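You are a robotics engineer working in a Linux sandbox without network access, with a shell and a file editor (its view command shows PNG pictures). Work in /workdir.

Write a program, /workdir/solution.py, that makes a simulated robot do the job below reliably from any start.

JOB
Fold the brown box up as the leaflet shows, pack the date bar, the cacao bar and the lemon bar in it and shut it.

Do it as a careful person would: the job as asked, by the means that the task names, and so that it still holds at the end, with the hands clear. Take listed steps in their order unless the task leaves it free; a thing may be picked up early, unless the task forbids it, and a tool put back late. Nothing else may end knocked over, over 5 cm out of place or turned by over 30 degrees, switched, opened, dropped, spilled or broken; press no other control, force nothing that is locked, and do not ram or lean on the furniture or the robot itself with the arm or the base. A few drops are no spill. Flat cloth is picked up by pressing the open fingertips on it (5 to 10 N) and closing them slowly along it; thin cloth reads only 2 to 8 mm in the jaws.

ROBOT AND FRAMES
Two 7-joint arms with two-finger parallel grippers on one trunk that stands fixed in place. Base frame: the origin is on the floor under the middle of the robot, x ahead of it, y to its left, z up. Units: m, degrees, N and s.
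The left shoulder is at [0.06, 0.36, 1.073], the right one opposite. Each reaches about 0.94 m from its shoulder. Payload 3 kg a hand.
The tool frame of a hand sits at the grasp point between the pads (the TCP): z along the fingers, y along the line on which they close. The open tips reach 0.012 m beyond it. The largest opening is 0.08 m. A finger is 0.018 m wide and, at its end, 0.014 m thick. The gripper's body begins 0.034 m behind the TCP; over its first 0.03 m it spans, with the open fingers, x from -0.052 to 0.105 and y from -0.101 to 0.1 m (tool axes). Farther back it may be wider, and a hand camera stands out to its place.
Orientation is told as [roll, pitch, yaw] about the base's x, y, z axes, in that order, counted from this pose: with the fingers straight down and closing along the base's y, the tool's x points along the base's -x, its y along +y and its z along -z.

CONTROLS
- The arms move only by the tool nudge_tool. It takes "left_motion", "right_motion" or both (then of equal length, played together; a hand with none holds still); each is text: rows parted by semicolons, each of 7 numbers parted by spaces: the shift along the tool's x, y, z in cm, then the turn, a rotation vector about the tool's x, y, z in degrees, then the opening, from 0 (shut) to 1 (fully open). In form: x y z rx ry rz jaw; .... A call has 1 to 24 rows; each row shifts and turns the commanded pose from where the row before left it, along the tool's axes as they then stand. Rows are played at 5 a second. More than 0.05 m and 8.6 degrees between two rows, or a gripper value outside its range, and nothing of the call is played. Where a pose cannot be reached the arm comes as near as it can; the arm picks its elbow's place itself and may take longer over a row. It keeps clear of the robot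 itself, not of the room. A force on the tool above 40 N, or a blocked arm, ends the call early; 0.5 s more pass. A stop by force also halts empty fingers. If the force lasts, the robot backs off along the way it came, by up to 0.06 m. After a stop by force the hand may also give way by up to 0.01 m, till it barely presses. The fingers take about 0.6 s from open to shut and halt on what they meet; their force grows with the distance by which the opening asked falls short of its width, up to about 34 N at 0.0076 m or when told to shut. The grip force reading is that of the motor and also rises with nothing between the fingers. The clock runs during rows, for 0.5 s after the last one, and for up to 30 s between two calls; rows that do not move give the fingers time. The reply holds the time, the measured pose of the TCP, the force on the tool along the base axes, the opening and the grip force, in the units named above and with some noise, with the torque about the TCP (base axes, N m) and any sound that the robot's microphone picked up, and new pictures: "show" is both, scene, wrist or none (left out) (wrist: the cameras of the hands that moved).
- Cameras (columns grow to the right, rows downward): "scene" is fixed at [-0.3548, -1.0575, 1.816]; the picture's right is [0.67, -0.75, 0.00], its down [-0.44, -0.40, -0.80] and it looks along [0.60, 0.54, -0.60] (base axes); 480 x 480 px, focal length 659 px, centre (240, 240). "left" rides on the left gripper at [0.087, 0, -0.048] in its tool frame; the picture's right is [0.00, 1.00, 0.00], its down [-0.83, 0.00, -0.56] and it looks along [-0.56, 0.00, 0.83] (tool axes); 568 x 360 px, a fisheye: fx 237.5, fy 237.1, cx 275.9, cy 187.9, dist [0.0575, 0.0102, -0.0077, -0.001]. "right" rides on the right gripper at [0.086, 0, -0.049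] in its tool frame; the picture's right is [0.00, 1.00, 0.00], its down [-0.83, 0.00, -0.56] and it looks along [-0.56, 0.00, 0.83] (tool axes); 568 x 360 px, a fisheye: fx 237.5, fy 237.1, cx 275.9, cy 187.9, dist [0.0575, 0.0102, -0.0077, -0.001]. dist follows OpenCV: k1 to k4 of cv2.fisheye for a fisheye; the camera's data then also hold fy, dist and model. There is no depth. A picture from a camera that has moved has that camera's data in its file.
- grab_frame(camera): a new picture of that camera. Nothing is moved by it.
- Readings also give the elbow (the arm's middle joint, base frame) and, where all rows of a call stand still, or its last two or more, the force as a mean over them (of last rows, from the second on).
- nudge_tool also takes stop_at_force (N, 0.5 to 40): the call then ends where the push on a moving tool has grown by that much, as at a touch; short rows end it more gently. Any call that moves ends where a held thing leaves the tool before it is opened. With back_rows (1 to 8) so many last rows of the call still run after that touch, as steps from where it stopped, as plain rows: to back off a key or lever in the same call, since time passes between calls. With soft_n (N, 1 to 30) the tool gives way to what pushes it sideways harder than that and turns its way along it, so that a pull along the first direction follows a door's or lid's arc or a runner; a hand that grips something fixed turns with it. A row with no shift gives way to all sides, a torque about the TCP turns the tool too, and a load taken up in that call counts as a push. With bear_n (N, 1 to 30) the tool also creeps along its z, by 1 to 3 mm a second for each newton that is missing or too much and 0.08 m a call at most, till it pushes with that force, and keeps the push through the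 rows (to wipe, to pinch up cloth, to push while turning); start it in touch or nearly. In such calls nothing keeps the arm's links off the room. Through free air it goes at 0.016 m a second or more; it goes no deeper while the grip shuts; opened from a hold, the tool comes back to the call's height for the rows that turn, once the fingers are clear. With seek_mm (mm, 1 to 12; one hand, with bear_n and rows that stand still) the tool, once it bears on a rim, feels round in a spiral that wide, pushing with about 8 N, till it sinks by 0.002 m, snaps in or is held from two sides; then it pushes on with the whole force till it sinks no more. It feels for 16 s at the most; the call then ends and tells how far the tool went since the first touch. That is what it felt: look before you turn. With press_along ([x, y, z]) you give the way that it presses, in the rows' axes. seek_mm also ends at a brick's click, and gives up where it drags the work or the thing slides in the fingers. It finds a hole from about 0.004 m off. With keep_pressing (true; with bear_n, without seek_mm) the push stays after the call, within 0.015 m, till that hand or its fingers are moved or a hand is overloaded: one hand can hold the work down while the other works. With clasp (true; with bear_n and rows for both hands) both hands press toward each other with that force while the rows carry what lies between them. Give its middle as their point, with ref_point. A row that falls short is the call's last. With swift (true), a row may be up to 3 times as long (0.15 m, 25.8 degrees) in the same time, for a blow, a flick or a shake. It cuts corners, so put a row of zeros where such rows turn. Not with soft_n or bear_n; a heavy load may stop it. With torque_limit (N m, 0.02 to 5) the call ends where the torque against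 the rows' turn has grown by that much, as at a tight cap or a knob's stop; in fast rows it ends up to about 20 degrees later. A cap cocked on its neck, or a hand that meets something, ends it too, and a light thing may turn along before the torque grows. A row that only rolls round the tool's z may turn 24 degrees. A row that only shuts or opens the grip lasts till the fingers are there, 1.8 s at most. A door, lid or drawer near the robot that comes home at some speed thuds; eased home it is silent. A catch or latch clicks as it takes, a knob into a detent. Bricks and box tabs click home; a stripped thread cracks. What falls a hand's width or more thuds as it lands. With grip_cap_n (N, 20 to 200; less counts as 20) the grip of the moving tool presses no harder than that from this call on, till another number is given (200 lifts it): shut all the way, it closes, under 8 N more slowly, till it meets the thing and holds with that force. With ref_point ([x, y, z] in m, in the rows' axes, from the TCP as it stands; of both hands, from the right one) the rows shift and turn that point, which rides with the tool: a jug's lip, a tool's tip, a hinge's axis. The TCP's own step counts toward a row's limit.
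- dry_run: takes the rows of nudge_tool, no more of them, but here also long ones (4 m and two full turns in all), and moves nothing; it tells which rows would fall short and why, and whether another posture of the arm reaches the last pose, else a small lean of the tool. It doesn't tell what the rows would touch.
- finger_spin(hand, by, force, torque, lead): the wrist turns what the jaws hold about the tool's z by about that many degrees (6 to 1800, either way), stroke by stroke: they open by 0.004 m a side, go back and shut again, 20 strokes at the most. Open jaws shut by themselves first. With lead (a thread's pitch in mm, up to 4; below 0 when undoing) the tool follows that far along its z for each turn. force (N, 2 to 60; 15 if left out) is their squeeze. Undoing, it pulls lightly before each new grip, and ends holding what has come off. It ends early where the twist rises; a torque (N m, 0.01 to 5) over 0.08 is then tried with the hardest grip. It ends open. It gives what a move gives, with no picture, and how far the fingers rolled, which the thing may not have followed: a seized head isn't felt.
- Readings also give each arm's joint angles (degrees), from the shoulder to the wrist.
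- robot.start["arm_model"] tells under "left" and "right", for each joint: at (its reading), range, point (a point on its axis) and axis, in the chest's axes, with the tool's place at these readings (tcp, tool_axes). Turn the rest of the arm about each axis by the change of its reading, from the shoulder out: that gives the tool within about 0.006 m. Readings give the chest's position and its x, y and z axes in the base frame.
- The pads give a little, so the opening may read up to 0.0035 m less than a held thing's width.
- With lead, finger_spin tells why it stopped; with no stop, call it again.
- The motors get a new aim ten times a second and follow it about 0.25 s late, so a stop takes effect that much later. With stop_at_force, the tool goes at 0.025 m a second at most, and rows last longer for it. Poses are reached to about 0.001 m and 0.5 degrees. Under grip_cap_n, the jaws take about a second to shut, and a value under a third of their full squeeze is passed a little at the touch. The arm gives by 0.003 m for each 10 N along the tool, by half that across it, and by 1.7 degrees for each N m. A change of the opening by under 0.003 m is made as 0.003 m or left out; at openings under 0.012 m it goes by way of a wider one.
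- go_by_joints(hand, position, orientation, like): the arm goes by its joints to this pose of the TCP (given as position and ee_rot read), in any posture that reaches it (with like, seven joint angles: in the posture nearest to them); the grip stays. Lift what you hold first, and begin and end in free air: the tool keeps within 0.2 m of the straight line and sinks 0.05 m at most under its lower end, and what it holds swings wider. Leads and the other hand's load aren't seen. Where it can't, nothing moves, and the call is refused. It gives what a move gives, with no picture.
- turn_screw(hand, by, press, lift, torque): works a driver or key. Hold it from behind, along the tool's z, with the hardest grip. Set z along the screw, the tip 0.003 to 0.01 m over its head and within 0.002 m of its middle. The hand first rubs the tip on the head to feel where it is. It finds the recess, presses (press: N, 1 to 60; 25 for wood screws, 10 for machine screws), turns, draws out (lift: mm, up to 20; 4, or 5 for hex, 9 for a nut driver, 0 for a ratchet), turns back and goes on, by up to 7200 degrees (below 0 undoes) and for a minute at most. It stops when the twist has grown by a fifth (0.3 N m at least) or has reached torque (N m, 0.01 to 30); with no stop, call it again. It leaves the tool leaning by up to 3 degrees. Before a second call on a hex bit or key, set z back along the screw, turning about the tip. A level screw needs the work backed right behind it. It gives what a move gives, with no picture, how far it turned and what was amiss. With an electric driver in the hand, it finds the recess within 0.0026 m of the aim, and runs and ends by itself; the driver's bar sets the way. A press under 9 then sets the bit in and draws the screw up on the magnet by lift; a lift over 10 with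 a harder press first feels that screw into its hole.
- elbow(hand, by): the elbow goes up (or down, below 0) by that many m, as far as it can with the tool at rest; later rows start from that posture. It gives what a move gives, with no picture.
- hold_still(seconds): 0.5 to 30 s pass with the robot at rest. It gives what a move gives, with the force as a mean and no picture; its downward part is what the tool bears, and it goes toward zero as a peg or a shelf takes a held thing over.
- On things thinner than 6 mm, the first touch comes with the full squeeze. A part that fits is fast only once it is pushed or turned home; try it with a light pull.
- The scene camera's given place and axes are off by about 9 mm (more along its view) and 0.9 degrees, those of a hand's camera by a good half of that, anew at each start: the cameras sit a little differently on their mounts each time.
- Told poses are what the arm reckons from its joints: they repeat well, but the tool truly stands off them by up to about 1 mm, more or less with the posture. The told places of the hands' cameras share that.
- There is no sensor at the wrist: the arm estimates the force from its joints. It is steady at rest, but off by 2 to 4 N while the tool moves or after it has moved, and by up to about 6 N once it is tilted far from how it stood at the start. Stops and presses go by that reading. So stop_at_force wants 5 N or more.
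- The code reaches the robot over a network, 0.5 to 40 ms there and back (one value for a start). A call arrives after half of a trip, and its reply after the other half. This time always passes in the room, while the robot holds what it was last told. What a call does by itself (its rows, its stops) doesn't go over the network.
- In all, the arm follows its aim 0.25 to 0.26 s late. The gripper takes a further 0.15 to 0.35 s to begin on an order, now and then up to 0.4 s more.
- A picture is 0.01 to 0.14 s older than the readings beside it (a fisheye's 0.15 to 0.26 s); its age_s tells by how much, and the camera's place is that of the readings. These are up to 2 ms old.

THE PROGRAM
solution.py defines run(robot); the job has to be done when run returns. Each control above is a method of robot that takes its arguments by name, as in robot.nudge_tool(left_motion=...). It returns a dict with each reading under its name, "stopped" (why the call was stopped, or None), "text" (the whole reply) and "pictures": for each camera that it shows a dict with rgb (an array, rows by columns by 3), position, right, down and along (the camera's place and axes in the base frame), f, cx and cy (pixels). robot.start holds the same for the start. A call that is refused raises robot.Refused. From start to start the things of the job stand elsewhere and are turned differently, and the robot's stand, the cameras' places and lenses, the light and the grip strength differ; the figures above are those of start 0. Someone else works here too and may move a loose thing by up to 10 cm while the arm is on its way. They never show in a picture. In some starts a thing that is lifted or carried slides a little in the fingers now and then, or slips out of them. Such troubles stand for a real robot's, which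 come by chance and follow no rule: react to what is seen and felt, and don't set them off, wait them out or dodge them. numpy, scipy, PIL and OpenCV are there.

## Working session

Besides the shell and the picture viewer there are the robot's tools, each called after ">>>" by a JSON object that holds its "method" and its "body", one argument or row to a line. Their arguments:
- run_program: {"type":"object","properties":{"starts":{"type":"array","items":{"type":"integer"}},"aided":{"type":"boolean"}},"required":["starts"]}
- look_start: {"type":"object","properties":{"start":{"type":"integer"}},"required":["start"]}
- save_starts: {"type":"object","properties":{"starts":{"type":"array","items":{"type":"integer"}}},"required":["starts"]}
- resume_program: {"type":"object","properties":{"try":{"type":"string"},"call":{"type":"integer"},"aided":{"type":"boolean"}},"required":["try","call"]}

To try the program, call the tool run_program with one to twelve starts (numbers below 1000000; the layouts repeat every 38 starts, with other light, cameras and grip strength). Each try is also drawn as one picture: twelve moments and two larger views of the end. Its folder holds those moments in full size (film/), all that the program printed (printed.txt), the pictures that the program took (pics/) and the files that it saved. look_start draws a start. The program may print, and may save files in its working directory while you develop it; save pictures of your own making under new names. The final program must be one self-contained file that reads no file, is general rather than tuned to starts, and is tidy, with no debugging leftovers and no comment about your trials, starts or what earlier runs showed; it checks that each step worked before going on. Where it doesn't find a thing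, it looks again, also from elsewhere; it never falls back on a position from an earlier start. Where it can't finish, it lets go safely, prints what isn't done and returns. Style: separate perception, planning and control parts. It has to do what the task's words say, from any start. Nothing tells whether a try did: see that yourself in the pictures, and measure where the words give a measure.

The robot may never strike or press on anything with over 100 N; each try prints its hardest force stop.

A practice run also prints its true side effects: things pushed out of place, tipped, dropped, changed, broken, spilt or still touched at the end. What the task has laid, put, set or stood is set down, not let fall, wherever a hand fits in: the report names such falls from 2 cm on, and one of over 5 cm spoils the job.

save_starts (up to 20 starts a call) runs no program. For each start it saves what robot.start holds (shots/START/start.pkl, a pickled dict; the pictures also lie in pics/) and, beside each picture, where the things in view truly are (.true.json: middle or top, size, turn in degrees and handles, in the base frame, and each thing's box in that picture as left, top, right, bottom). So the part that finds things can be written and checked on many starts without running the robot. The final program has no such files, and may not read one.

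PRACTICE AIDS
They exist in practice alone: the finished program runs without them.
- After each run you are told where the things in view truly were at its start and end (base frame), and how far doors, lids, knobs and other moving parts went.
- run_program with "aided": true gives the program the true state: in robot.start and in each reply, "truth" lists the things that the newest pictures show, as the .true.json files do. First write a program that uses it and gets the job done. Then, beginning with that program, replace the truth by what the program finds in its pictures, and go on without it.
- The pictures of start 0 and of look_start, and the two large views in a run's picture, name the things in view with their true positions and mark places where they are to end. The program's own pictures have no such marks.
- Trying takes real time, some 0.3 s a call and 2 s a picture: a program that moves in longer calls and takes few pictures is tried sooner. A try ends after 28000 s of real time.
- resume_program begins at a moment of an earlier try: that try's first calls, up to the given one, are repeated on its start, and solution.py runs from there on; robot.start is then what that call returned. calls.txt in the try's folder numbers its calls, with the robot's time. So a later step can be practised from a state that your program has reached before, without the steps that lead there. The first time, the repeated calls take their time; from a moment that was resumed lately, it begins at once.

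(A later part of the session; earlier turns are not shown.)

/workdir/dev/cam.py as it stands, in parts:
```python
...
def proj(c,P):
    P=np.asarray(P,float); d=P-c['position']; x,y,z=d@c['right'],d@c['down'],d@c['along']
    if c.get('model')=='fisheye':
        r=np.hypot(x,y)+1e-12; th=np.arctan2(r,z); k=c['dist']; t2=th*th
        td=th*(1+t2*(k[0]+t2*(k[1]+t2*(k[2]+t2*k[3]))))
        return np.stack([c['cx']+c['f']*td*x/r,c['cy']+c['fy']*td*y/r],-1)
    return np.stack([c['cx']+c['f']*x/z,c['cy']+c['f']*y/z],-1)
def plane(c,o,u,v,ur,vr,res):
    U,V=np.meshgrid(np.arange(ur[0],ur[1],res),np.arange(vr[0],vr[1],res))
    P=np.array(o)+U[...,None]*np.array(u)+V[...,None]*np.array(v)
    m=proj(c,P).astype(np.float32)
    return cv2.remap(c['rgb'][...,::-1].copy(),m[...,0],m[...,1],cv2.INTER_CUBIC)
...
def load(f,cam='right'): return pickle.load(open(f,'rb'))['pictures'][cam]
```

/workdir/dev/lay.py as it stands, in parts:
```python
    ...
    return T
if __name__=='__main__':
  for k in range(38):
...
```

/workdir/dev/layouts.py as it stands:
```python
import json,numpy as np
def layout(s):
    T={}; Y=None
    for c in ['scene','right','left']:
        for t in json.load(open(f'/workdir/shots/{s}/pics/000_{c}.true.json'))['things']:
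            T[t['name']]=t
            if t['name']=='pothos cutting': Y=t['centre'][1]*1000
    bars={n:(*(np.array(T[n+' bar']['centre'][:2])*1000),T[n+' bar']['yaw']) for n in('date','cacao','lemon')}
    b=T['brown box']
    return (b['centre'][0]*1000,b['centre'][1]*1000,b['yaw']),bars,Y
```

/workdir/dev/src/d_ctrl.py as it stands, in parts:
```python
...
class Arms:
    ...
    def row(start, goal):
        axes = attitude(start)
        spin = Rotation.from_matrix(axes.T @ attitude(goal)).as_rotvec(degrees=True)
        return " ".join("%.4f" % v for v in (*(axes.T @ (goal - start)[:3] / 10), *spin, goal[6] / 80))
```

View /workdir/runs/029_start1/film.png

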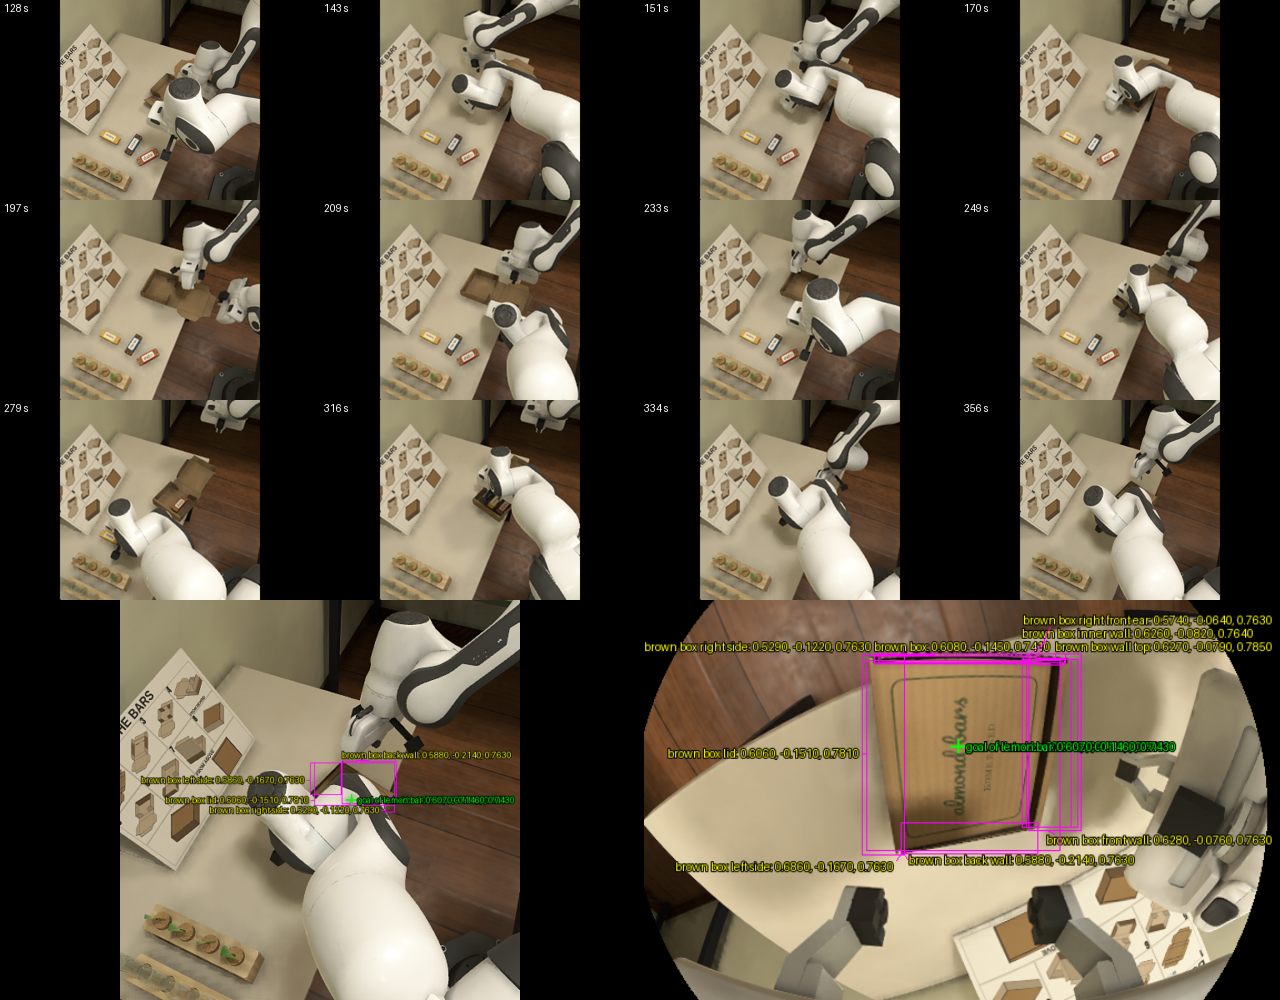

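```bash
cd /workdir; cp -r dev/src dev/src_v5; grep -E "^(==|\[\[|picked|placed|entered|over|lifted)|lf=" runs/029_start1/printed.txt | cut -c1-150 | head -48
```

```text
== s8_flap
entered   t 200.6 | l e(-0.0 -0.1 1.1) F(-1.0 2.2 -1.0) w0.0 g32 | r e(-0.0 0.6 6.3) F(-6.2 -2.5 21.9) w0.0 g32
lifted    t 202.3 | l e(-1.5 0.4 -0.5) F(-2.7 2.7 -5.9) w0.0 g32 | r e(0.8 0.6 6.2) F(-4.0 -1.6 21.2) w0.0 g32
over      t 203.6 | l e(-1.2 -0.2 2.4) F(-2.8 0.8 -0.8) w0.0 g32 | r e(2.5 0.7 6.3) F(-2.4 -3.1 20.8) w0.0 g32
    SEE [0.711, -0.203, 0.742] 88.0 0 lf=122 lbe=92 rbe=92 ls=90 rs=89 iw=92 lfe=90
    SEE [0.711, -0.203, 0.742] 88.0 0 lf=62 lbe=92 rbe=92 ls=90 rs=89 iw=92 lfe=90
== s9_wings
entered   t 212.3 | l e(-0.7 0.2 -0.0) F(0.3 3.9 -1.4) w0.0 g32 | r e(0.5 0.1 8.6) F(-6.8 -0.8 23.2) w0.0 g32
lifted    t 214.0 | l e(0.8 2.7 0.5) F(-0.7 7.9 -2.0) w0.0 g32 | r e(2.2 -1.1 8.9) F(-3.7 -3.5 22.1) w0.0 g32
over      t 216.2 | l e(1.9 3.8 8.0) F(-3.5 15.0 14.0) w0.0 g32 | r e(2.5 -1.9 8.6) F(-1.5 -5.7 21.7) w0.0 g32
    SEE [0.712, -0.203, 0.742] 89.0 0 rlw=172 llw=2 lf=61 lbe=92 rbe=92 ls=90 rs=89 lfe=90 iw=92
    SEE [0.712, -0.203, 0.742] 89.0 0 llw=2 rlw=89 lbe=92 lf=61 rbe=92 ls=90 rs=89 lfe=90 iw=92
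entered   t 224.7 | l e(0.7 -0.5 9.4) F(-3.1 6.8 18.8) w0.0 g32 | r e(-0.0 -0.2 0.1) F(-0.3 -0.4 2.3) w0.0 g32
lifted    t 226.5 | l e(1.2 -0.2 9.4) F(-3.6 8.3 17.8) w0.0 g32 | r e(-0.7 -1.6 0.5) F(-0.3 -6.4 -0.6) w0.0 g32
over      t 228.6 | l e(1.6 -0.0 9.5) F(-3.1 6.7 17.1) w0.0 g32 | r e(0.5 -6.9 6.6) F(-5.9 -16.5 17.6) w0.0 g32
    SEE [0.712, -0.204, 0.742] 88.0 0 llw=172 rlw=89 l=-1 lf=61 rbe=92 lbe=92 rs=89 ls=90 iw=92 fw=89
    SEE [0.712, -0.204, 0.742] 88.0 0 rlw=88 llw=89 rbe=92 lf=61 lbe=92 rs=89 ls=90 iw=92 wt=87
== s10_back
entered   t 249.2 | l e(1.1 -1.0 9.4) F(-5.1 5.2 17.5) w0.0 g32 | r e(-1.0 -0.5 -0.5) F(0.3 -1.4 0.5) w0.0 g34
lifted    t 253.9 | l e(1.6 -1.2 9.4) F(-2.4 3.9 16.4) w0.0 g32 | r e(0.2 -0.4 -0.4) F(-1.2 -2.5 0.5) w0.0 g33
over      t 256.4 | l e(1.6 -1.3 9.4) F(-2.9 4.0 16.7) w0.0 g32 | r e(0.8 0.2 -0.6) F(-0.4 -2.4 0.5) w0.0 g34
    SEE [0.607, -0.147, 0.741] 164.0 0 iw=92 fw=89 lf=61 rlw=88 rs=89 l=10 lfe=90 rbe=92 bw=83 ls=90 lbe=92
    SEE [0.607, -0.147, 0.741] 164.0 0 iw=92 fw=89 lf=62 lfe=90 rbe=92 ls=90 rlw=88 bw=28 lbe=92 llw=89
== s11_pack
picked    t 268.1 | l e(-0.3 1.0 -0.4) F(-0.2 1.4 1.2) w31.4 g7 | r e(1.0 1.0 -1.4) F(-0.2 -1.1 0.5) w0.0 g33
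placed    t 275.5 | l e(0.9 0.1 -0.1) F(-0.4 1.4 -2.2) w40.5 g0 | r e(0.7 1.0 -1.1) F(0.5 -1.3 1.3) w0.0 g34
[[27.3, 2.6, 0.0], [-8.5, -289.6, 10.0], [-113.8, -332.2, -77.0]]
picked    t 281.6 | l e(0.5 1.0 0.1) F(-0.7 0.6 0.8) w31.5 g10 | r e(0.7 0.9 -1.2) F(-0.6 -0.3 0.9) w0.0 g34
placed    t 292.9 | l e(-1.4 -1.1 0.4) F(0.0 1.7 -1.0) w39.5 g0 | r e(0.8 1.2 -1.0) F(-0.7 -1.6 0.7) w0.0 g34
[[50.1, 2.9, 0.0], [-47.3, 5.2, 0.0], [-113.8, -332.2, -77.0]]
picked    t 306.8 | l e(0.2 0.2 -0.5) F(0.9 1.3 0.3) w31.7 g12 | r e(0.8 1.0 -1.0) F(0.2 -0.3 1.6) w0.0 g33
placed    t 315.6 | l e(0.2 0.7 -0.8) F(0.3 0.5 -1.0) w39.7 g0 | r e(0.9 1.0 -1.1) F(-0.6 -0.3 0.3) w0.0 g34
    SEE [0.607, -0.147, 0.741] 164.0 0 wt=87 iw=92 fw=89 ls=90 rs=89 lbe=92 lfe=90 rbe=92 bw=28 lf=62
[[52.1, 3.5, 0.0], [-53.6, 5.4, 0.0], [-0.3, 1.0, 0.0]]
== s12_shut
entered   t 322.5 | l e(0.6 -0.9 6.9) F(-4.6 0.1 15.0) w0.0 g34 | r e(-0.2 0.0 0.4) F(-0.1 -1.6 2.0) w57.4 g0
    SEE [0.607, -0.147, 0.741] 164.0 0 wt=87 iw=92 fw=89 lf=62 lfe=90 rfe=90 ls=90 rs=89 llw=89 rlw=88
lifted    t 328.6 | l e(0.8 -0.9 6.9) F(-2.7 0.9 14.7) w0.0 g34 | r e(-0.4 0.3 1.0) F(-3.2 -2.5 3.6) w57.4 g0
    SEE [0.607, -0.147, 0.741] 164.0 0 wt=87 l=29 iw=92 fw=89 lfe=90 rfe=90 bw=91 llw=89 rlw=88 lf=62 lbe=92
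    SEE [0.608, -0.146, 0.741] 164.0 0 bw=91 l=68 lf=62 lbe=92 rbe=92 wt=87 fw=89 iw=92 llw=89 rlw=88 ls=90
    SEE [0.608, -0.146, 0.741] 164.0 0 lf=70 bw=91 wt=87 l=68 fw=89 lbe=92 iw=92 rbe=92 rfe=90 lfe=90 llw=89
    SEE [0.608, -0.146, 0.741] 164.0 0 lf=112 wt=87 bw=85 l=75 iw=92 fw=89 lbe=92 rbe=92 rfe=90 lfe=90 llw=89
    SEE [0.608, -0.146, 0.741] 164.0 0 wt=87 lf=90 bw=86 fw=89 iw=92 l=86 lbe=89 rbe=89 rfe=90 lfe=90 llw=88
    SEE [0.608, -0.145, 0.741] 164.0 0 bw=87 l=86 lbe=89 rbe=89 wt=87 lf=91 fw=89 iw=92 llw=88 rlw=88 ls=90
    SEE [0.608, -0.145, 0.741] 164.0 0 bw=87 l=90 lbe=89 rbe=89 wt=87 fw=89 lf=88 iw=92 rlw=88 llw=88 ls=90
    SEE [0.608, -0.145, 0.741] 164.0 0 bw=87 l=94 rbe=89 lbe=89 wt=87 fw=89 iw=92 lf=86 rlw=88 llw=88 rs=89
    SEE [0.608, -0.145, 0.741] 164.0 0 bw=88 l=95 rbe=90 lbe=89 wt=87 fw=89 iw=92 rlw=88 llw=88 lf=85 rs=90
    SEE [0.608, -0.145, 0.741] 164.0 0 bw=88 l=95 rbe=90 lbe=89 wt=87 fw=89 iw=92 rlw=88 llw=88 lf=85 rs=90
```

```bash
cd /workdir; cat runs/017_start9/printed.txt | cut -c1-200; for r in 017_start1 016_start1 016_start11 015_start3 014_start37 013_start9 013_start19 012_start9; do echo $r; grep -E -m3 "^(pressed|dragged)|SEE" runs/$r/printed.txt | cut -c1-160; done; cat runs/017_start9/calls.txt | head; python3 - <<'E'
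import sys; sys.path.insert(0,'/workdir/dev')
from layouts import layout
import json
S=set()
for s in range(38):
    b,bars,Y=layout(s); print(s,'%.0f %.0f %.0f'%b,' | '.join('%.0f %.0f %.0f'%v for v in bars.values()),Y)
    for t in json.load(open(f'/workdir/shots/{s}/pics/000_right.true.json'))['things']:
        if t['name'] in('brown box','brown box lid','date bar'): S.add((t['name'],tuple(t.get('size',[]))))
print(S)
E
```

```text
== s0_drag
pressed   t 5.6 | l e(-0.5 -0.5 -0.2) F(-1.1 -0.5 -0.8) w80.0 g0 | r e(1.1 0.4 6.0) F(-1.8 -0.6 12.8) w80.0 g0
  > stopped in row 5 (right hand): the force on the tool passed its limit at 40 N (the readings are from after the stop); the commanded pose is now the measured one
dragged   t 7.1 | l e(-0.3 -0.6 -0.4) F(-0.2 0.4 -0.7) w80.0 g0 | r e(0.0 0.0 0.0) F(-0.5 1.6 1.8) w80.0 g0
    SEE [0.668, -0.186, 0.741] -178.0 0 
== s1_side
  > stopped in row 9 (left hand): the force on the tool passed its limit at 49 N (the readings are from after the stop); the commanded pose is now the measured one
entered   t 16.1 | l e(0.0 0.0 0.0) F(-0.6 4.4 0.6) w8.6 g2 | r e(0.0 0.0 0.0) F(-1.4 -0.8 1.6) w0.0 g19
  > stopped in row 1 (left hand): the force on the tool passed its limit at 40 N (the readings are from after the stop); the commanded pose is now the measured one
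lifted    t 16.6 | l e(0.0 0.0 0.0) F(-1.0 -0.9 0.6) w0.0 g0 | r e(0.1 0.2 0.0) F(-1.3 -0.2 1.6) w0.0 g18
over      t 19.0 | l e(0.3 0.0 0.5) F(-1.2 -1.0 1.0) w0.0 g0 | r e(0.1 0.2 0.2) F(-1.5 -0.6 0.5) w0.0 g19
    SEE [0.67, -0.186, 0.741] -178.0 0 
    SEE [0.67, -0.186, 0.741] -178.0 0 
gripped   t 26.7 | l e(-0.1 0.5 -0.3) F(-0.5 1.0 0.1) w0.0 g0 | r e(0.4 0.3 0.1) F(1.3 -0.1 2.5) w0.0 g18
carried   t 30.4 | l e(-0.1 0.5 -0.3) F(-0.7 -0.2 -0.7) w0.0 g0 | r e(-0.5 0.3 -0.7) F(-1.2 -0.4 -1.4) w0.0 g19
    SEE [0.67, -0.186, 0.741] -178.0 0 
== s2_side
  > left hand out of reach, approached as far as the arm can: row 8 (row 8: the arm is stretched; short by 0.009 m and 2.0 degrees)
  > left hand out of reach, approached as far as the arm can: row 1 (row 1: the arm is stretched; short by 0.024 m and 5.0 degrees)
  > left hand out of reach, approached as far as the arm can: row 1 (row 1: the arm is stretched; short by 0.006 m and 1.0 degrees)
Traceback (most recent call last):
  File "solution.py", line 540, in run
    getattr(job, name)()
    ~~~~~~~~~~~~~~~~~~^^
  File "solution.py", line 395, in s2_side
    self.fold(worker, path, hold_down(other(worker), box, (-n * 40, 35), 90 + 90 * n, 6))
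    ~~~~~~~~~^^^^^^^^^^^^^^^^^^^^^^^^^^^^^^^^^^^^^^^^^^^^^^^^^^^^^^^^^^^^^^^^^^^^^^^^^^^^
  File "solution.py", line 345, in fold
    arms.play({worker: enter, holder: self.ease_down(hold)}, 7); report(self, "entered")
    ~~~~~~~~~^^^^^^^^^^^^^^^^^^^^^^^^^^^^^^^^^^^^^^^^^^^^^^^^^^
  File "solution.py", line 282, in play
    self.reply = self.robot.nudge_tool(**motions, **options)
                 ~~~~~~~~~~~~~~~~~~~~~^^^^^^^^^^^^^^^^^^^^^^
Refused: row 1 steps farther than a row can; nothing moved
017_start1
pressed   t 5.6 | l e(0.0 -0.1 0.7) F(-0.9 1.3 -0.4) w80.0 g0 | r e(0.6 0.5 6.2) F(-4.3 -2.1 14.6) w80.0 g0
dragged   t 8.5 | l e(0.3 -0.1 0.5) F(-0.3 1.4 0.7) w80.0 g0 | r e(2.9 0.1 6.0) F(4.4 -1.5 11.2) w80.0 g0
    SEE [0.619, -0.184, 0.741] 176.0 0 
016_start1
pressed   t 5.6 | l e(-0.4 0.4 -0.5) F(-0.3 1.7 0.0) w80.0 g0 | r e(0.2 -0.1 5.9) F(-4.4 -2.0 15.8) w80.0 g0
dragged   t 8.5 | l e(-0.1 0.4 -0.7) F(-0.9 1.4 -0.3) w80.0 g0 | r e(2.7 -0.2 5.9) F(4.1 -0.8 11.2) w80.0 g0
    SEE [0.616, -0.188, 0.742] 176.0 0 
016_start11
pressed   t 5.5 | l e(-0.4 0.0 0.2) F(0.1 1.5 -0.1) w80.1 g0 | r e(1.3 0.1 6.7) F(-2.8 -0.3 12.1) w79.8 g0
dragged   t 11.8 | l e(-0.3 0.2 0.2) F(0.3 1.7 0.3) w80.1 g0 | r e(3.9 0.5 6.6) F(8.2 -0.2 10.7) w80.1 g0
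    SEE [0.637, -0.193, 0.741] 18.0 0 
015_start3
dragged   t 9.5 | l e(-0.1 0.4 0.4) F(1.0 0.3 -1.2) w80.0 g0 q21,6,9,130,-1,44,-60 | r e(2.9 0.6 5.5) F(6.8 3.1 14.3) w80.0 g0 q4,32,2,129,-4,19,10
    SEE [0.629, -0.268, 0.741] 153.0 0 {}
    SEE [0.633, -0.27, 0.741] 152.0 0 {'right side': 96.3}
014_start37
dragged   t 9.1 | l e(-0.3 -0.1 0.0) F(-0.3 -0.1 0.1) w80.0 g0 | r e(4.4 0.1 6.1) F(3.7 -0.2 9.3) w80.0 g0
    SEE [0.597, -0.14, 0.741] -150.0 0 {}
    SEE [0.597, -0.14, 0.741] -150.0 0 {}
013_start9
pressed left side C 16 t 4.8 r: err [ 0.4  0.3 16.2] rot [-0.1 -0.1  0.2] F [-14.   -5.7  30.4] w 79.7 g 0.0
pressed lid flap C 19 t 16.9 r: err [0. 0. 0.] rot [0. 0. 0.] F [-1.4  1.4  7.4] w 79.6 g 0.1
013_start19
pressed left side B 11 t 4.7 r: err [ 0.2 -0.1 10.5] rot [-0.1 -0.   0.1] F [-10.2  -3.3  20.6] w 79.9 g 0.0
pressed lid flap B 16 t 17.3 r: err [ 0.5  0.4 15.4] rot [-0.1 -0.4 -0. ] F [-12.9   1.   37.7] w 79.9 g 0.1
012_start9
pressed left side C 16 t 4.8 r: err [ 0.4  0.3 16.2] rot [-0.1 -0.1  0.2] F [-14.   -5.7  30.4] w 79.7 g 0.0
1 3.0 s nudge_tool
2 4.1 s nudge_tool
3 5.6 s nudge_tool
4 7.1 s nudge_tool
5 9.0 s nudge_tool
6 9.0 s grab_frame
7 12.7 s nudge_tool
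8 13.8 s nudge_tool
9 16.1 s nudge_tool
10 16.6 s nudge_tool
0 694 -196 168 584 208 -11 | 698 83 39 | 734 194 77 285.0
1 642 -163 176 613 154 143 | 695 129 174 | 808 141 -93 285.0
2 679 -195 -170 604 109 53 | 699 87 9 | 816 107 55 285.0
3 736 -271 151 596 132 150 | 810 29 3 | 609 6 179 235.0
4 693 -174 157 615 105 111 | 739 27 -111 | 846 40 -31 185.0
5 661 -70 -159 581 140 176 | 737 201 -140 | 613 265 -60 385.0
6 687 -125 -172 588 235 34 | 818 144 149 | 701 98 104 335.0
7 678 -197 -163 577 57 29 | 733 74 -79 | 852 159 53 285.0
8 713 -129 -162 659 159 -159 | 788 49 -103 | 912 134 139 285.0
9 666 -173 -178 617 122 123 | 859 130 46 | 734 106 115 285.0
10 704 -184 179 647 110 160 | 816 47 40 | 747 190 -13 285.0
11 741 -163 19 849 137 -32 | 628 210 -114 | 851 260 -100 385.0
12 712 -254 165 612 65 -126 | 824 116 7 | 785 4 67 235.0
13 722 -226 167 597 -35 76 | 870 85 -105 | 717 2 -170 185.0
14 652 -187 -167 594 78 -149 | 709 186 173 | 779 78 0 285.0
15 717 -181 -179 681 100 -169 | 723 197 85 | 856 143 23 285.0
16 640 -278 172 623 4 21 | 686 106 -66 | 834 48 36 185.0
17 695 -200 170 569 45 -173 | 766 127 132 | 661 141 -167 285.0
18 710 -234 -179 574 28 -10 | 681 22 -45 | 831 7 -70 185.0
19 642 -173 -177 815 136 -36 | 638 212 73 | 629 100 -161 285.0
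20 658 -118 -161 629 230 -144 | 687 131 -97 | 786 245 118 335.0
21 722 -177 -175 592 68 -173 | 726 96 82 | 823 192 -164 285.0
22 695 -185 173 603 156 90 | 783 100 -157 | 595 38 -15 285.0
23 668 -127 -168 613 122 180 | 771 177 92 | 776 44 97 285.0
24 671 -198 158 587 185 23 | 790 188 171 | 693 106 -22 285.0
25 694 -221 -176 715 141 -177 | 780 11 103 | 857 118 29 235.0
26 698 -225 -176 605 133 147 | 747 153 119 | 680 22 116 235.0
27 698 -285 18 611 204 -64 | 803 82 20 | 675 110 110 285.0
28 675 -139 172 665 169 80 | 762 66 70 | 769 190 7 285.0
29 671 -227 -177 635 196 -116 | 736 60 152 | 592 98 50 285.0
30 710 -83 -180 725 188 54 | 863 28 5 | 806 106 180 285.0
31 677 -190 162 619 25 -17 | 805 88 78 | 806 -6 -41 185.0
32 697 -259 -19 610 131 32 | 865 111 104 | 722 112 -8 235.0
33 702 -223 175 893 84 -59 | 681 68 -83 | 698 -20 -68 185.0
34 720 -237 -175 608 -34 72 | 778 115 -82 | 763 -42 83 185.0
35 691 -288 160 612 -12 148 | 763 19 116 | 871 51 -175 185.0
36 668 -150 -169 756 111 89 | 605 166 158 | 713 239 98 335.0
37 693 -139 -147 611 66 -129 | 712 155 -22 | 867 188 -70 285.0
{('brown box lid', ()), ('date bar', (0.034, 0.095, 0.019)), ('brown box', (0.163, 0.143, 0.003))}
```

```bash
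cd /workdir; ls runs/017_start9/pics runs/017_start9/film; cat > dev/top.py <<'E'
import sys; sys.path.insert(0,'/workdir/dev')
from cam import *
def top(c,res=0.004):
    return plane(c,[0,0,.74],[0,-1,0],[-1,0,0],(-.3,.75),(-1.05,-.4),res)
if __name__=='__main__':
    ims=[]
    for s in range(38):
        im=top(load(f'/workdir/shots/{s}/start.pkl'),.004); cv2.putText(im,str(s),(2,14),0,.5,(0,0,255),2); ims.append(im)
    ims+=[ims[0]*0]*2
    cv2.imwrite('/workdir/dev/v/a.png',np.vstack([np.hstack(ims[i:i+5]) for i in range(0,40,5)]))
E
python3 dev/top.py
```

```text
runs/017_start9/film:
00_0s.png
01_6s.png
02_6s.png
03_13s.png
04_19s.png
05_19s.png
06_25s.png
07_25s.png
08_30s.png
09_36s.png
10_36s.png
11_37s.png

runs/017_start9/pics:
000_left.json
000_left.png
000_right.json
000_right.png
000_scene.json
000_scene.png
007_right.json
007_right.png
015_left.json
015_left.png
017_right.json
017_right.png
025_right.json
025_right.png
```

View /workdir/dev/v/a.png

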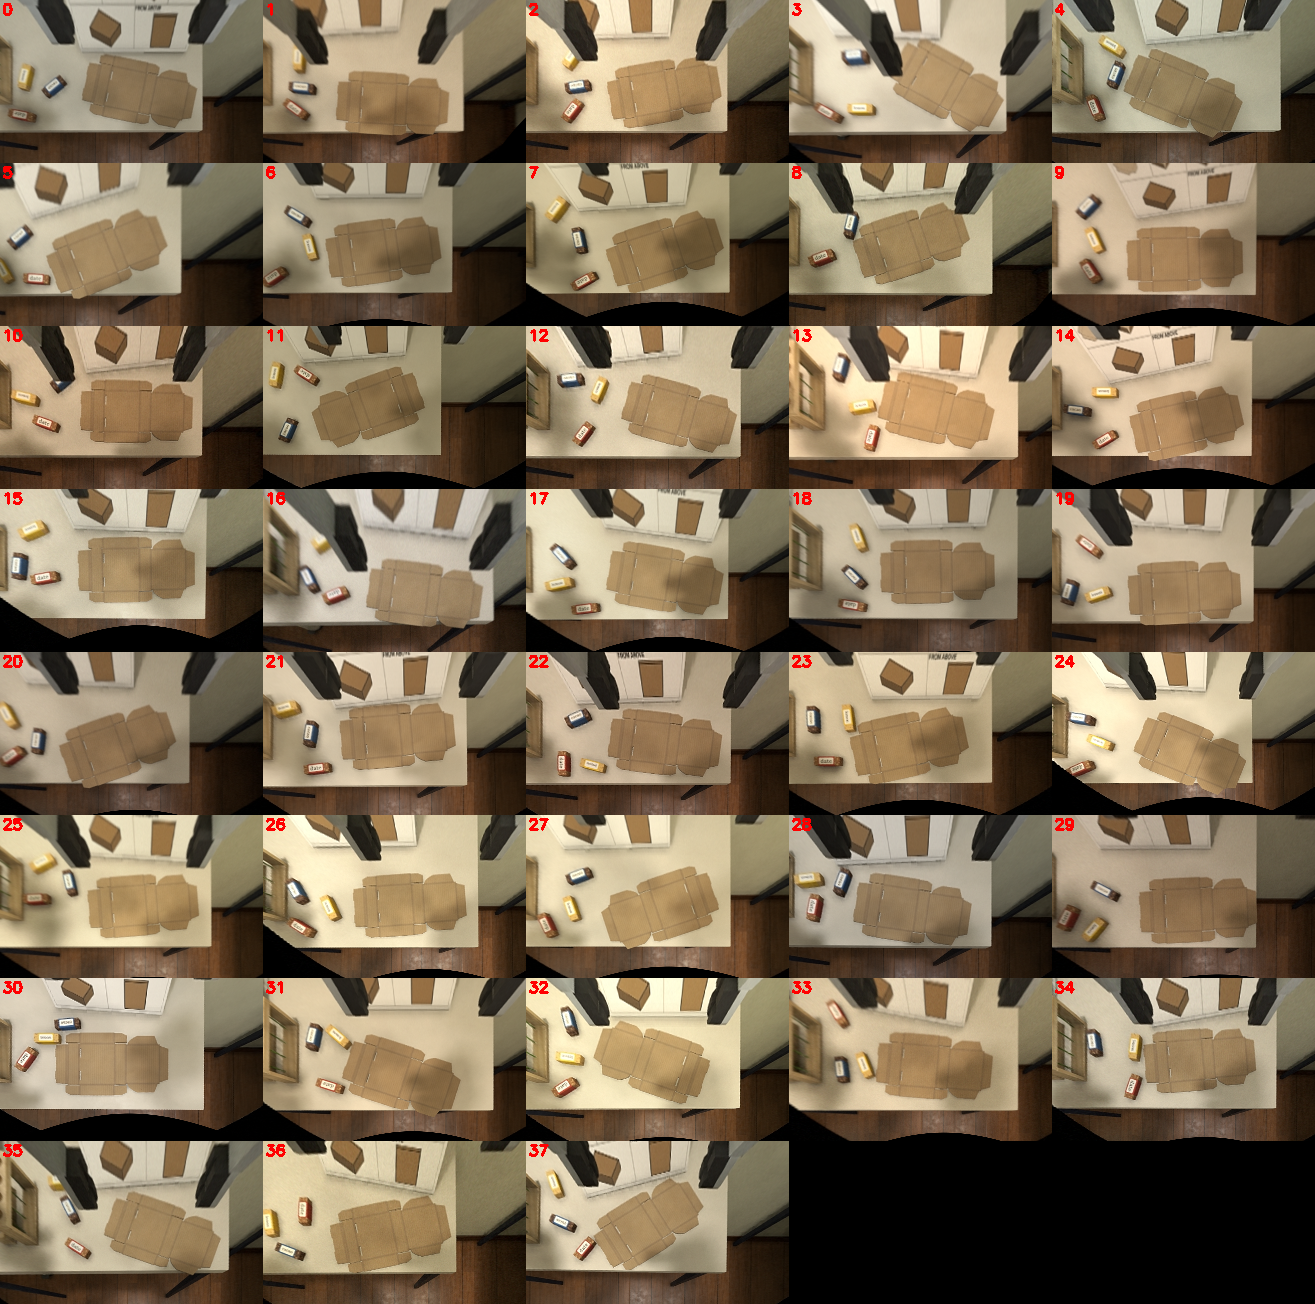

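```bash
cd /workdir; cat > dev/col.py <<'E'
import sys; sys.path.insert(0,'/workdir/dev')
from cam import *; from layouts import layout
def samp(c,P):
    m=proj(c,np.array(P,float)/1000+[0,0,.74]).reshape(-1,1,2).astype(np.float32)
    return cv2.remap(cv2.blur(c['rgb'],(3,3)).astype(np.float32),m[...,0],m[...,1],cv2.INTER_LINEAR).reshape(-1,3)+2
def f(p): return np.c_[np.log(p[:,1]),np.log(p[:,0]/p[:,1]),np.log(p[:,1]/p[:,2])]
def loc(b,xy,z):
    a=np.radians(b[2]); R=np.array([[np.cos(a),-np.sin(a)],[np.sin(a),np.cos(a)]]); q=np.array(xy)@R.T+b[:2]; return np.c_[q,np.full(len(q),z)]
g=lambda xs,ys:[(x,y) for x in xs for y in ys]
for s in list(range(0,38,3))+[20,29,32,13,16]:
    b,bars,Y=layout(s); c=load(f'/workdir/shots/{s}/start.pkl'); l=load(f'/workdir/shots/{s}/start.pkl','left')
    t=samp(c,loc((0,0,0),g(range(550,760,10),range(-400,100,10)),0)); t=t[t[:,1]>np.percentile(t[:,1],75)]; T=np.median(f(t),0)
    k=f(samp(c,loc(b,g(range(-60,61,10),range(-50,230,10)),3)))-T
    fl=f(samp(c,loc((0,0,0),g(range(450,505,5),range(-400,0,10)),0)))-T
    pr=lambda a:' '.join('%.2f..%.2f'%tuple(np.percentile(a[:,i],[3,97])) for i in range(3))
    print(s,np.median(t,0).round(),'card',pr(k),'| floor',pr(fl))
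E
python3 dev/col.py; python3 - <<'E'
import sys; sys.path.insert(0,'/workdir/dev')
from cam import *
ims=[]
for s in (0,24,29,13,33,16):
    ims.append(load(f'/workdir/shots/{s}/start.pkl','left')['rgb'][...,::-1])
cv2.imwrite('/workdir/dev/v/a.png',np.vstack([np.hstack(ims[i:i+2]) for i in (0,2,4)]))
print({k:v for k,v in load('/workdir/shots/0/start.pkl').items() if k!='rgb'})
E
```

```text
0 [174. 168. 149.] card -0.56..-0.34 0.14..0.16 0.18..0.23 | floor -2.16..-0.89 0.15..0.34 -0.02..0.31
3 [240. 226. 198.] card -0.47..-0.36 0.12..0.14 0.19..0.22 | floor -1.86..-1.29 0.28..0.39 0.20..0.45
6 [165. 154. 128.] card -0.69..-0.23 0.13..0.16 0.18..0.25 | floor -1.10..-0.56 0.12..0.32 -0.02..0.26
9 [208. 186. 156.] card -0.81..-0.32 0.12..0.15 0.18..0.24 | floor -4.53..-0.65 -0.12..0.25 -0.18..0.18
12 [226. 210. 178.] card -0.53..-0.34 0.12..0.15 0.18..0.23 | floor -2.10..-0.93 0.15..0.35 0.03..0.36
15 [215. 205. 179.] card -0.66..-0.29 0.12..0.17 0.20..0.27 | floor -4.63..-1.02 -0.05..0.26 -0.13..0.20
18 [197. 184. 159.] card -0.61..-0.40 0.14..0.16 0.19..0.22 | floor -1.43..-0.68 0.13..0.32 -0.00..0.31
21 [210. 194. 167.] card -0.46..-0.33 0.13..0.15 0.19..0.23 | floor -1.82..-0.66 0.14..0.30 -0.01..0.27
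24 [249. 232. 195.] card -0.77..-0.34 0.13..0.15 0.19..0.24 | floor -4.75..-0.51 -0.07..0.27 -0.17..0.23
27 [227. 212. 176.] card -0.55..-0.29 0.12..0.16 0.19..0.25 | floor -1.10..-0.43 0.12..0.23 -0.02..0.16
30 [217. 206. 186.] card -0.63..-0.29 0.12..0.16 0.19..0.25 | floor -4.63..-1.08 -0.05..0.20 -0.10..0.11
33 [226. 205. 169.] card -0.77..-0.36 0.13..0.16 0.19..0.27 | floor -1.44..-0.62 0.11..0.28 -0.01..0.25
36 [210. 195. 156.] card -0.46..-0.34 0.13..0.15 0.19..0.23 | floor -1.88..-0.71 0.14..0.30 0.02..0.27
20 [167. 153. 130.] card -0.49..-0.26 0.13..0.15 0.17..0.20 | floor -1.24..-0.51 0.11..0.27 -0.03..0.18
29 [185. 166. 142.] card -0.71..-0.36 0.13..0.16 0.18..0.24 | floor -1.28..-0.50 0.10..0.30 -0.02..0.26
32 [249. 236. 194.] card -0.52..-0.33 0.12..0.14 0.19..0.23 | floor -1.34..-0.67 0.14..0.29 0.02..0.24
13 [253. 224. 182.] card -0.40..-0.29 0.13..0.14 0.19..0.22 | floor -1.70..-1.23 0.29..0.37 0.20..0.43
16 [218. 209. 193.] card -0.50..-0.37 0.12..0.14 0.18..0.21 | floor -1.87..-1.35 0.29..0.39 0.26..0.49
{'position': array([ 0.4036, -0.2175,  1.1044]), 'right': array([9.e-04, 1.e+00, 1.e-04]), 'down': array([ 8.266e-01, -8.000e-04,  5.629e-01]), 'along': array([ 5.629e-01, -4.000e-04, -8.266e-01]), 'f': 237.5, 'cx': 275.9, 'cy': 187.9, 'fy': 237.1, 'dist': array([ 0.0575,  0.0102, -0.0077, -0.001 ]), 'model': 'fisheye', 'age_s': 0.195}
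```

View /workdir/dev/v/a.png

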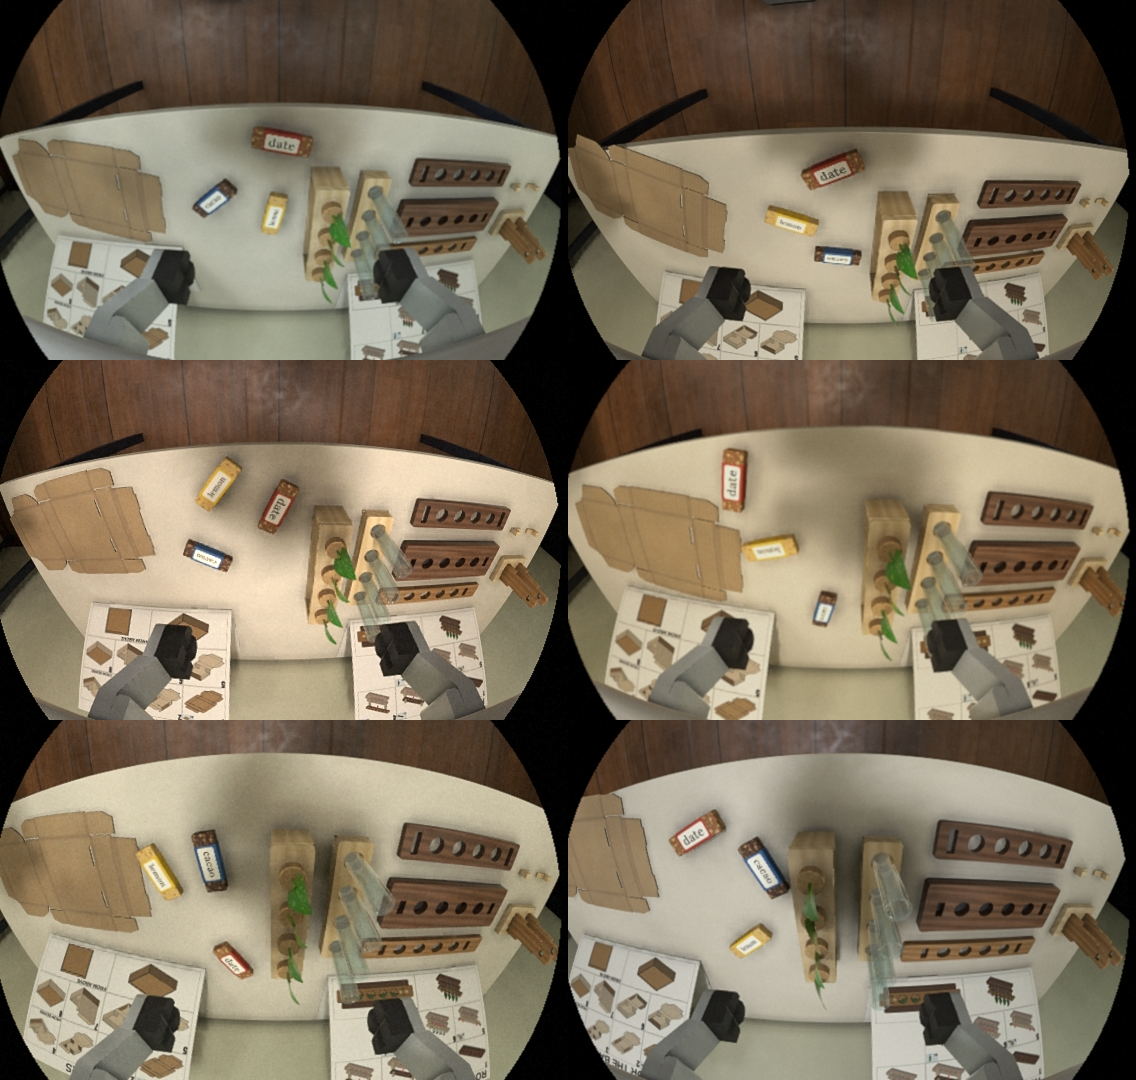

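```bash
cd /workdir; grep -h "fw=" runs/017_start1/printed.txt | head -8 | cut -c1-150; grep -hE "^(pinched|gripped)" runs/017_start1/printed.txt | cut -c1-160; cat > dev/col2.py <<'E'
import sys; sys.path.insert(0,'/workdir/dev')
from cam import *; from layouts import layout
ims=[]
for s in (1,7,13,16,18,24,29,32,33,20,3,12):
    b,bars,Y=layout(s); c=load(f'/workdir/shots/{s}/start.pkl','left'); row=[]
    t=plane(c,[0,0,.74],[1,0,0],[0,1,0],(.55,.85),(-.1,.15),.005).reshape(-1,3)[:,::-1]+2.; t=np.median(t[t[:,1]>np.percentile(t[:,1],60)],0); out=''
    for n,(x,y,a) in bars.items():
        a=np.radians(a); im=plane(c,[x/1e3,y/1e3,.759],[-np.sin(a),np.cos(a),0],[np.cos(a),np.sin(a),0],(-.07,.07),(-.035,.035),.0008); row.append(im)
        p=np.log((im.reshape(-1,3)[:,::-1]+2.)/t); u,v=p[:,0]-p[:,1],p[:,1]-p[:,2]
        k={'date':u,'cacao':-u-v,'lemon':v}[n]; q=k>np.percentile(k,94); out+=' %s %.2f %.2f %.2f'%(n,p[q,1].mean(),u[q].mean(),v[q].mean())
    print(s,out); ims.append(np.hstack(row))
cv2.imwrite('/workdir/dev/v/a.png',np.vstack([np.hstack(ims[i:i+2]) for i in range(0,12,2)]))
E
python3 dev/col2.py
```

```text
    SEE [0.539, -0.201, 0.744] -89.0 2 iw=7 rbe=93 wt=8 rs=74 fw=54 rfe=92 lfe=92 lbe=92 ls=66
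    SEE [0.539, -0.201, 0.743] -89.0 1 iw=5 rbe=93 wt=6 rs=73 fw=82 rfe=92 lfe=92 ls=66 lbe=92
    SEE [0.538, -0.201, 0.741] -88.0 0 rbe=93 rs=72 iw=1 wt=1 rfe=92 fw=38 lfe=92 lbe=92
    SEE [0.628, -0.189, 0.741] 165.0 0 rbe=93 rs=90 rfe=92 lbe=92 fw=38 wt=1 ls=66 lfe=92
    SEE [0.629, -0.19, 0.741] 164.0 0 rbe=93 iw=3 wt=4 rs=90 fw=88 lfe=92 rfe=92 ls=66 lbe=92
    SEE [0.629, -0.192, 0.742] 164.0 0 iw=10 rbe=93 wt=13 rs=90 fw=91 lfe=95 rfe=96 ls=66 lbe=92
    SEE [0.629, -0.193, 0.742] 163.0 0 wt=25 iw=12 rbe=93 rs=90 fw=92 lfe=101 rfe=114 ls=66 lbe=92
    SEE [0.629, -0.194, 0.741] 163.0 0 wt=44 iw=12 rbe=93 fw=92 rs=90 lfe=110 rfe=117 ls=67 lbe=92
gripped   t 28.0 | l e(0.5 0.2 -0.2) F(-1.6 0.2 0.2) w0.0 g34 | r e(0.3 0.4 0.8) F(0.2 -1.2 3.9) w2.7 g44
gripped   t 52.9 | l e(-0.4 0.4 0.2) F(0.5 0.8 -1.2) w2.7 g44 | r e(0.2 0.0 1.0) F(-0.1 0.3 1.5) w44.5 g0
pinched   t 57.9 | l e(0.4 0.5 0.3) F(3.0 2.2 -0.9) w2.5 g44 | r e(-0.2 -0.3 1.1) F(-3.4 -0.9 2.3) w6.3 g44
gripped   t 68.5 | l e(0.0 -0.0 -0.2) F(-0.4 1.1 -0.4) w43.5 g0 | r e(-0.6 0.3 0.2) F(-1.1 -1.3 0.6) w2.5 g44
pinched   t 73.4 | l e(0.5 0.6 -0.4) F(2.5 0.1 -0.6) w6.1 g44 | r e(-0.9 0.2 0.1) F(-1.9 -1.2 -0.4) w2.5 g44
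gripped   t 84.1 | l e(-0.3 0.3 -0.3) F(0.1 1.4 -0.8) w2.7 g44 | r e(0.1 0.0 -0.6) F(-1.2 -0.7 -0.1) w43.9 g0
pinched   t 89.2 | l e(-0.5 0.2 -0.1) F(-0.6 0.3 0.7) w2.7 g44 | r e(0.8 0.1 -0.2) F(2.7 -0.6 4.6) w6.3 g44
gripped   t 100.1 | l e(0.1 -0.3 -0.4) F(-0.3 1.6 1.2) w43.9 g0 | r e(-0.1 -0.5 -0.8) F(0.8 -3.5 1.7) w2.5 g44
pinched   t 105.1 | l e(-1.3 -0.5 0.1) F(-2.4 1.4 2.7) w6.1 g44 | r e(0.7 -0.7 -0.2) F(2.7 -2.5 1.2) w2.7 g45
pinched   t 158.9 | l e(0.0 0.0 0.0) F(0.3 1.3 7.7) w0.0 g0 | r e(-0.2 1.6 1.7) F(0.3 0.5 0.1) w29.5 g0
gripped   t 167.4 | l e(-0.4 0.5 0.5) F(0.2 0.4 -0.2) w40.3 g0 | r e(-0.0 0.2 0.5) F(-0.1 -1.4 2.3) w2.7 g44
gripped   t 216.7 | l e(0.3 0.6 0.0) F(-1.3 -0.5 -0.6) w0.0 g32 | r e(0.1 -0.2 0.1) F(-1.2 -2.1 3.7) w2.5 g44
1  date -1.64 0.81 0.22 cacao -1.16 -0.36 -0.42 lemon -0.38 0.15 0.48
7  date -1.03 0.62 0.24 cacao -1.05 -0.33 -0.35 lemon -0.49 0.19 0.97
13  date -1.16 0.66 0.23 cacao -0.40 -0.15 -0.22 lemon -0.46 0.17 0.87
16  date -0.83 0.52 0.12 cacao -1.25 -0.38 -0.38 lemon -0.40 0.16 0.76
18  date -1.33 0.76 0.21 cacao -1.17 -0.38 -0.41 lemon -0.61 0.20 1.19
24  date -1.71 0.83 0.25 cacao -1.09 -0.37 -0.43 lemon -0.56 0.20 1.15
29  date -1.43 0.66 0.24 cacao -1.07 -0.36 -0.41 lemon -0.43 0.14 0.66
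32  date -0.82 0.47 0.15 cacao -0.79 -0.23 -0.28 lemon -0.43 0.15 0.86
33  date -1.43 0.82 0.23 cacao -1.12 -0.32 -0.33 lemon -0.56 0.17 1.08
20  date -1.24 0.70 0.22 cacao -0.70 -0.20 -0.28 lemon -0.50 0.18 0.97
3  date -1.70 0.84 0.25 cacao -1.11 -0.38 -0.42 lemon -0.61 0.18 1.04
12  date -0.99 0.56 0.18 cacao -1.03 -0.33 -0.39 lemon -0.39 0.16 0.64
```

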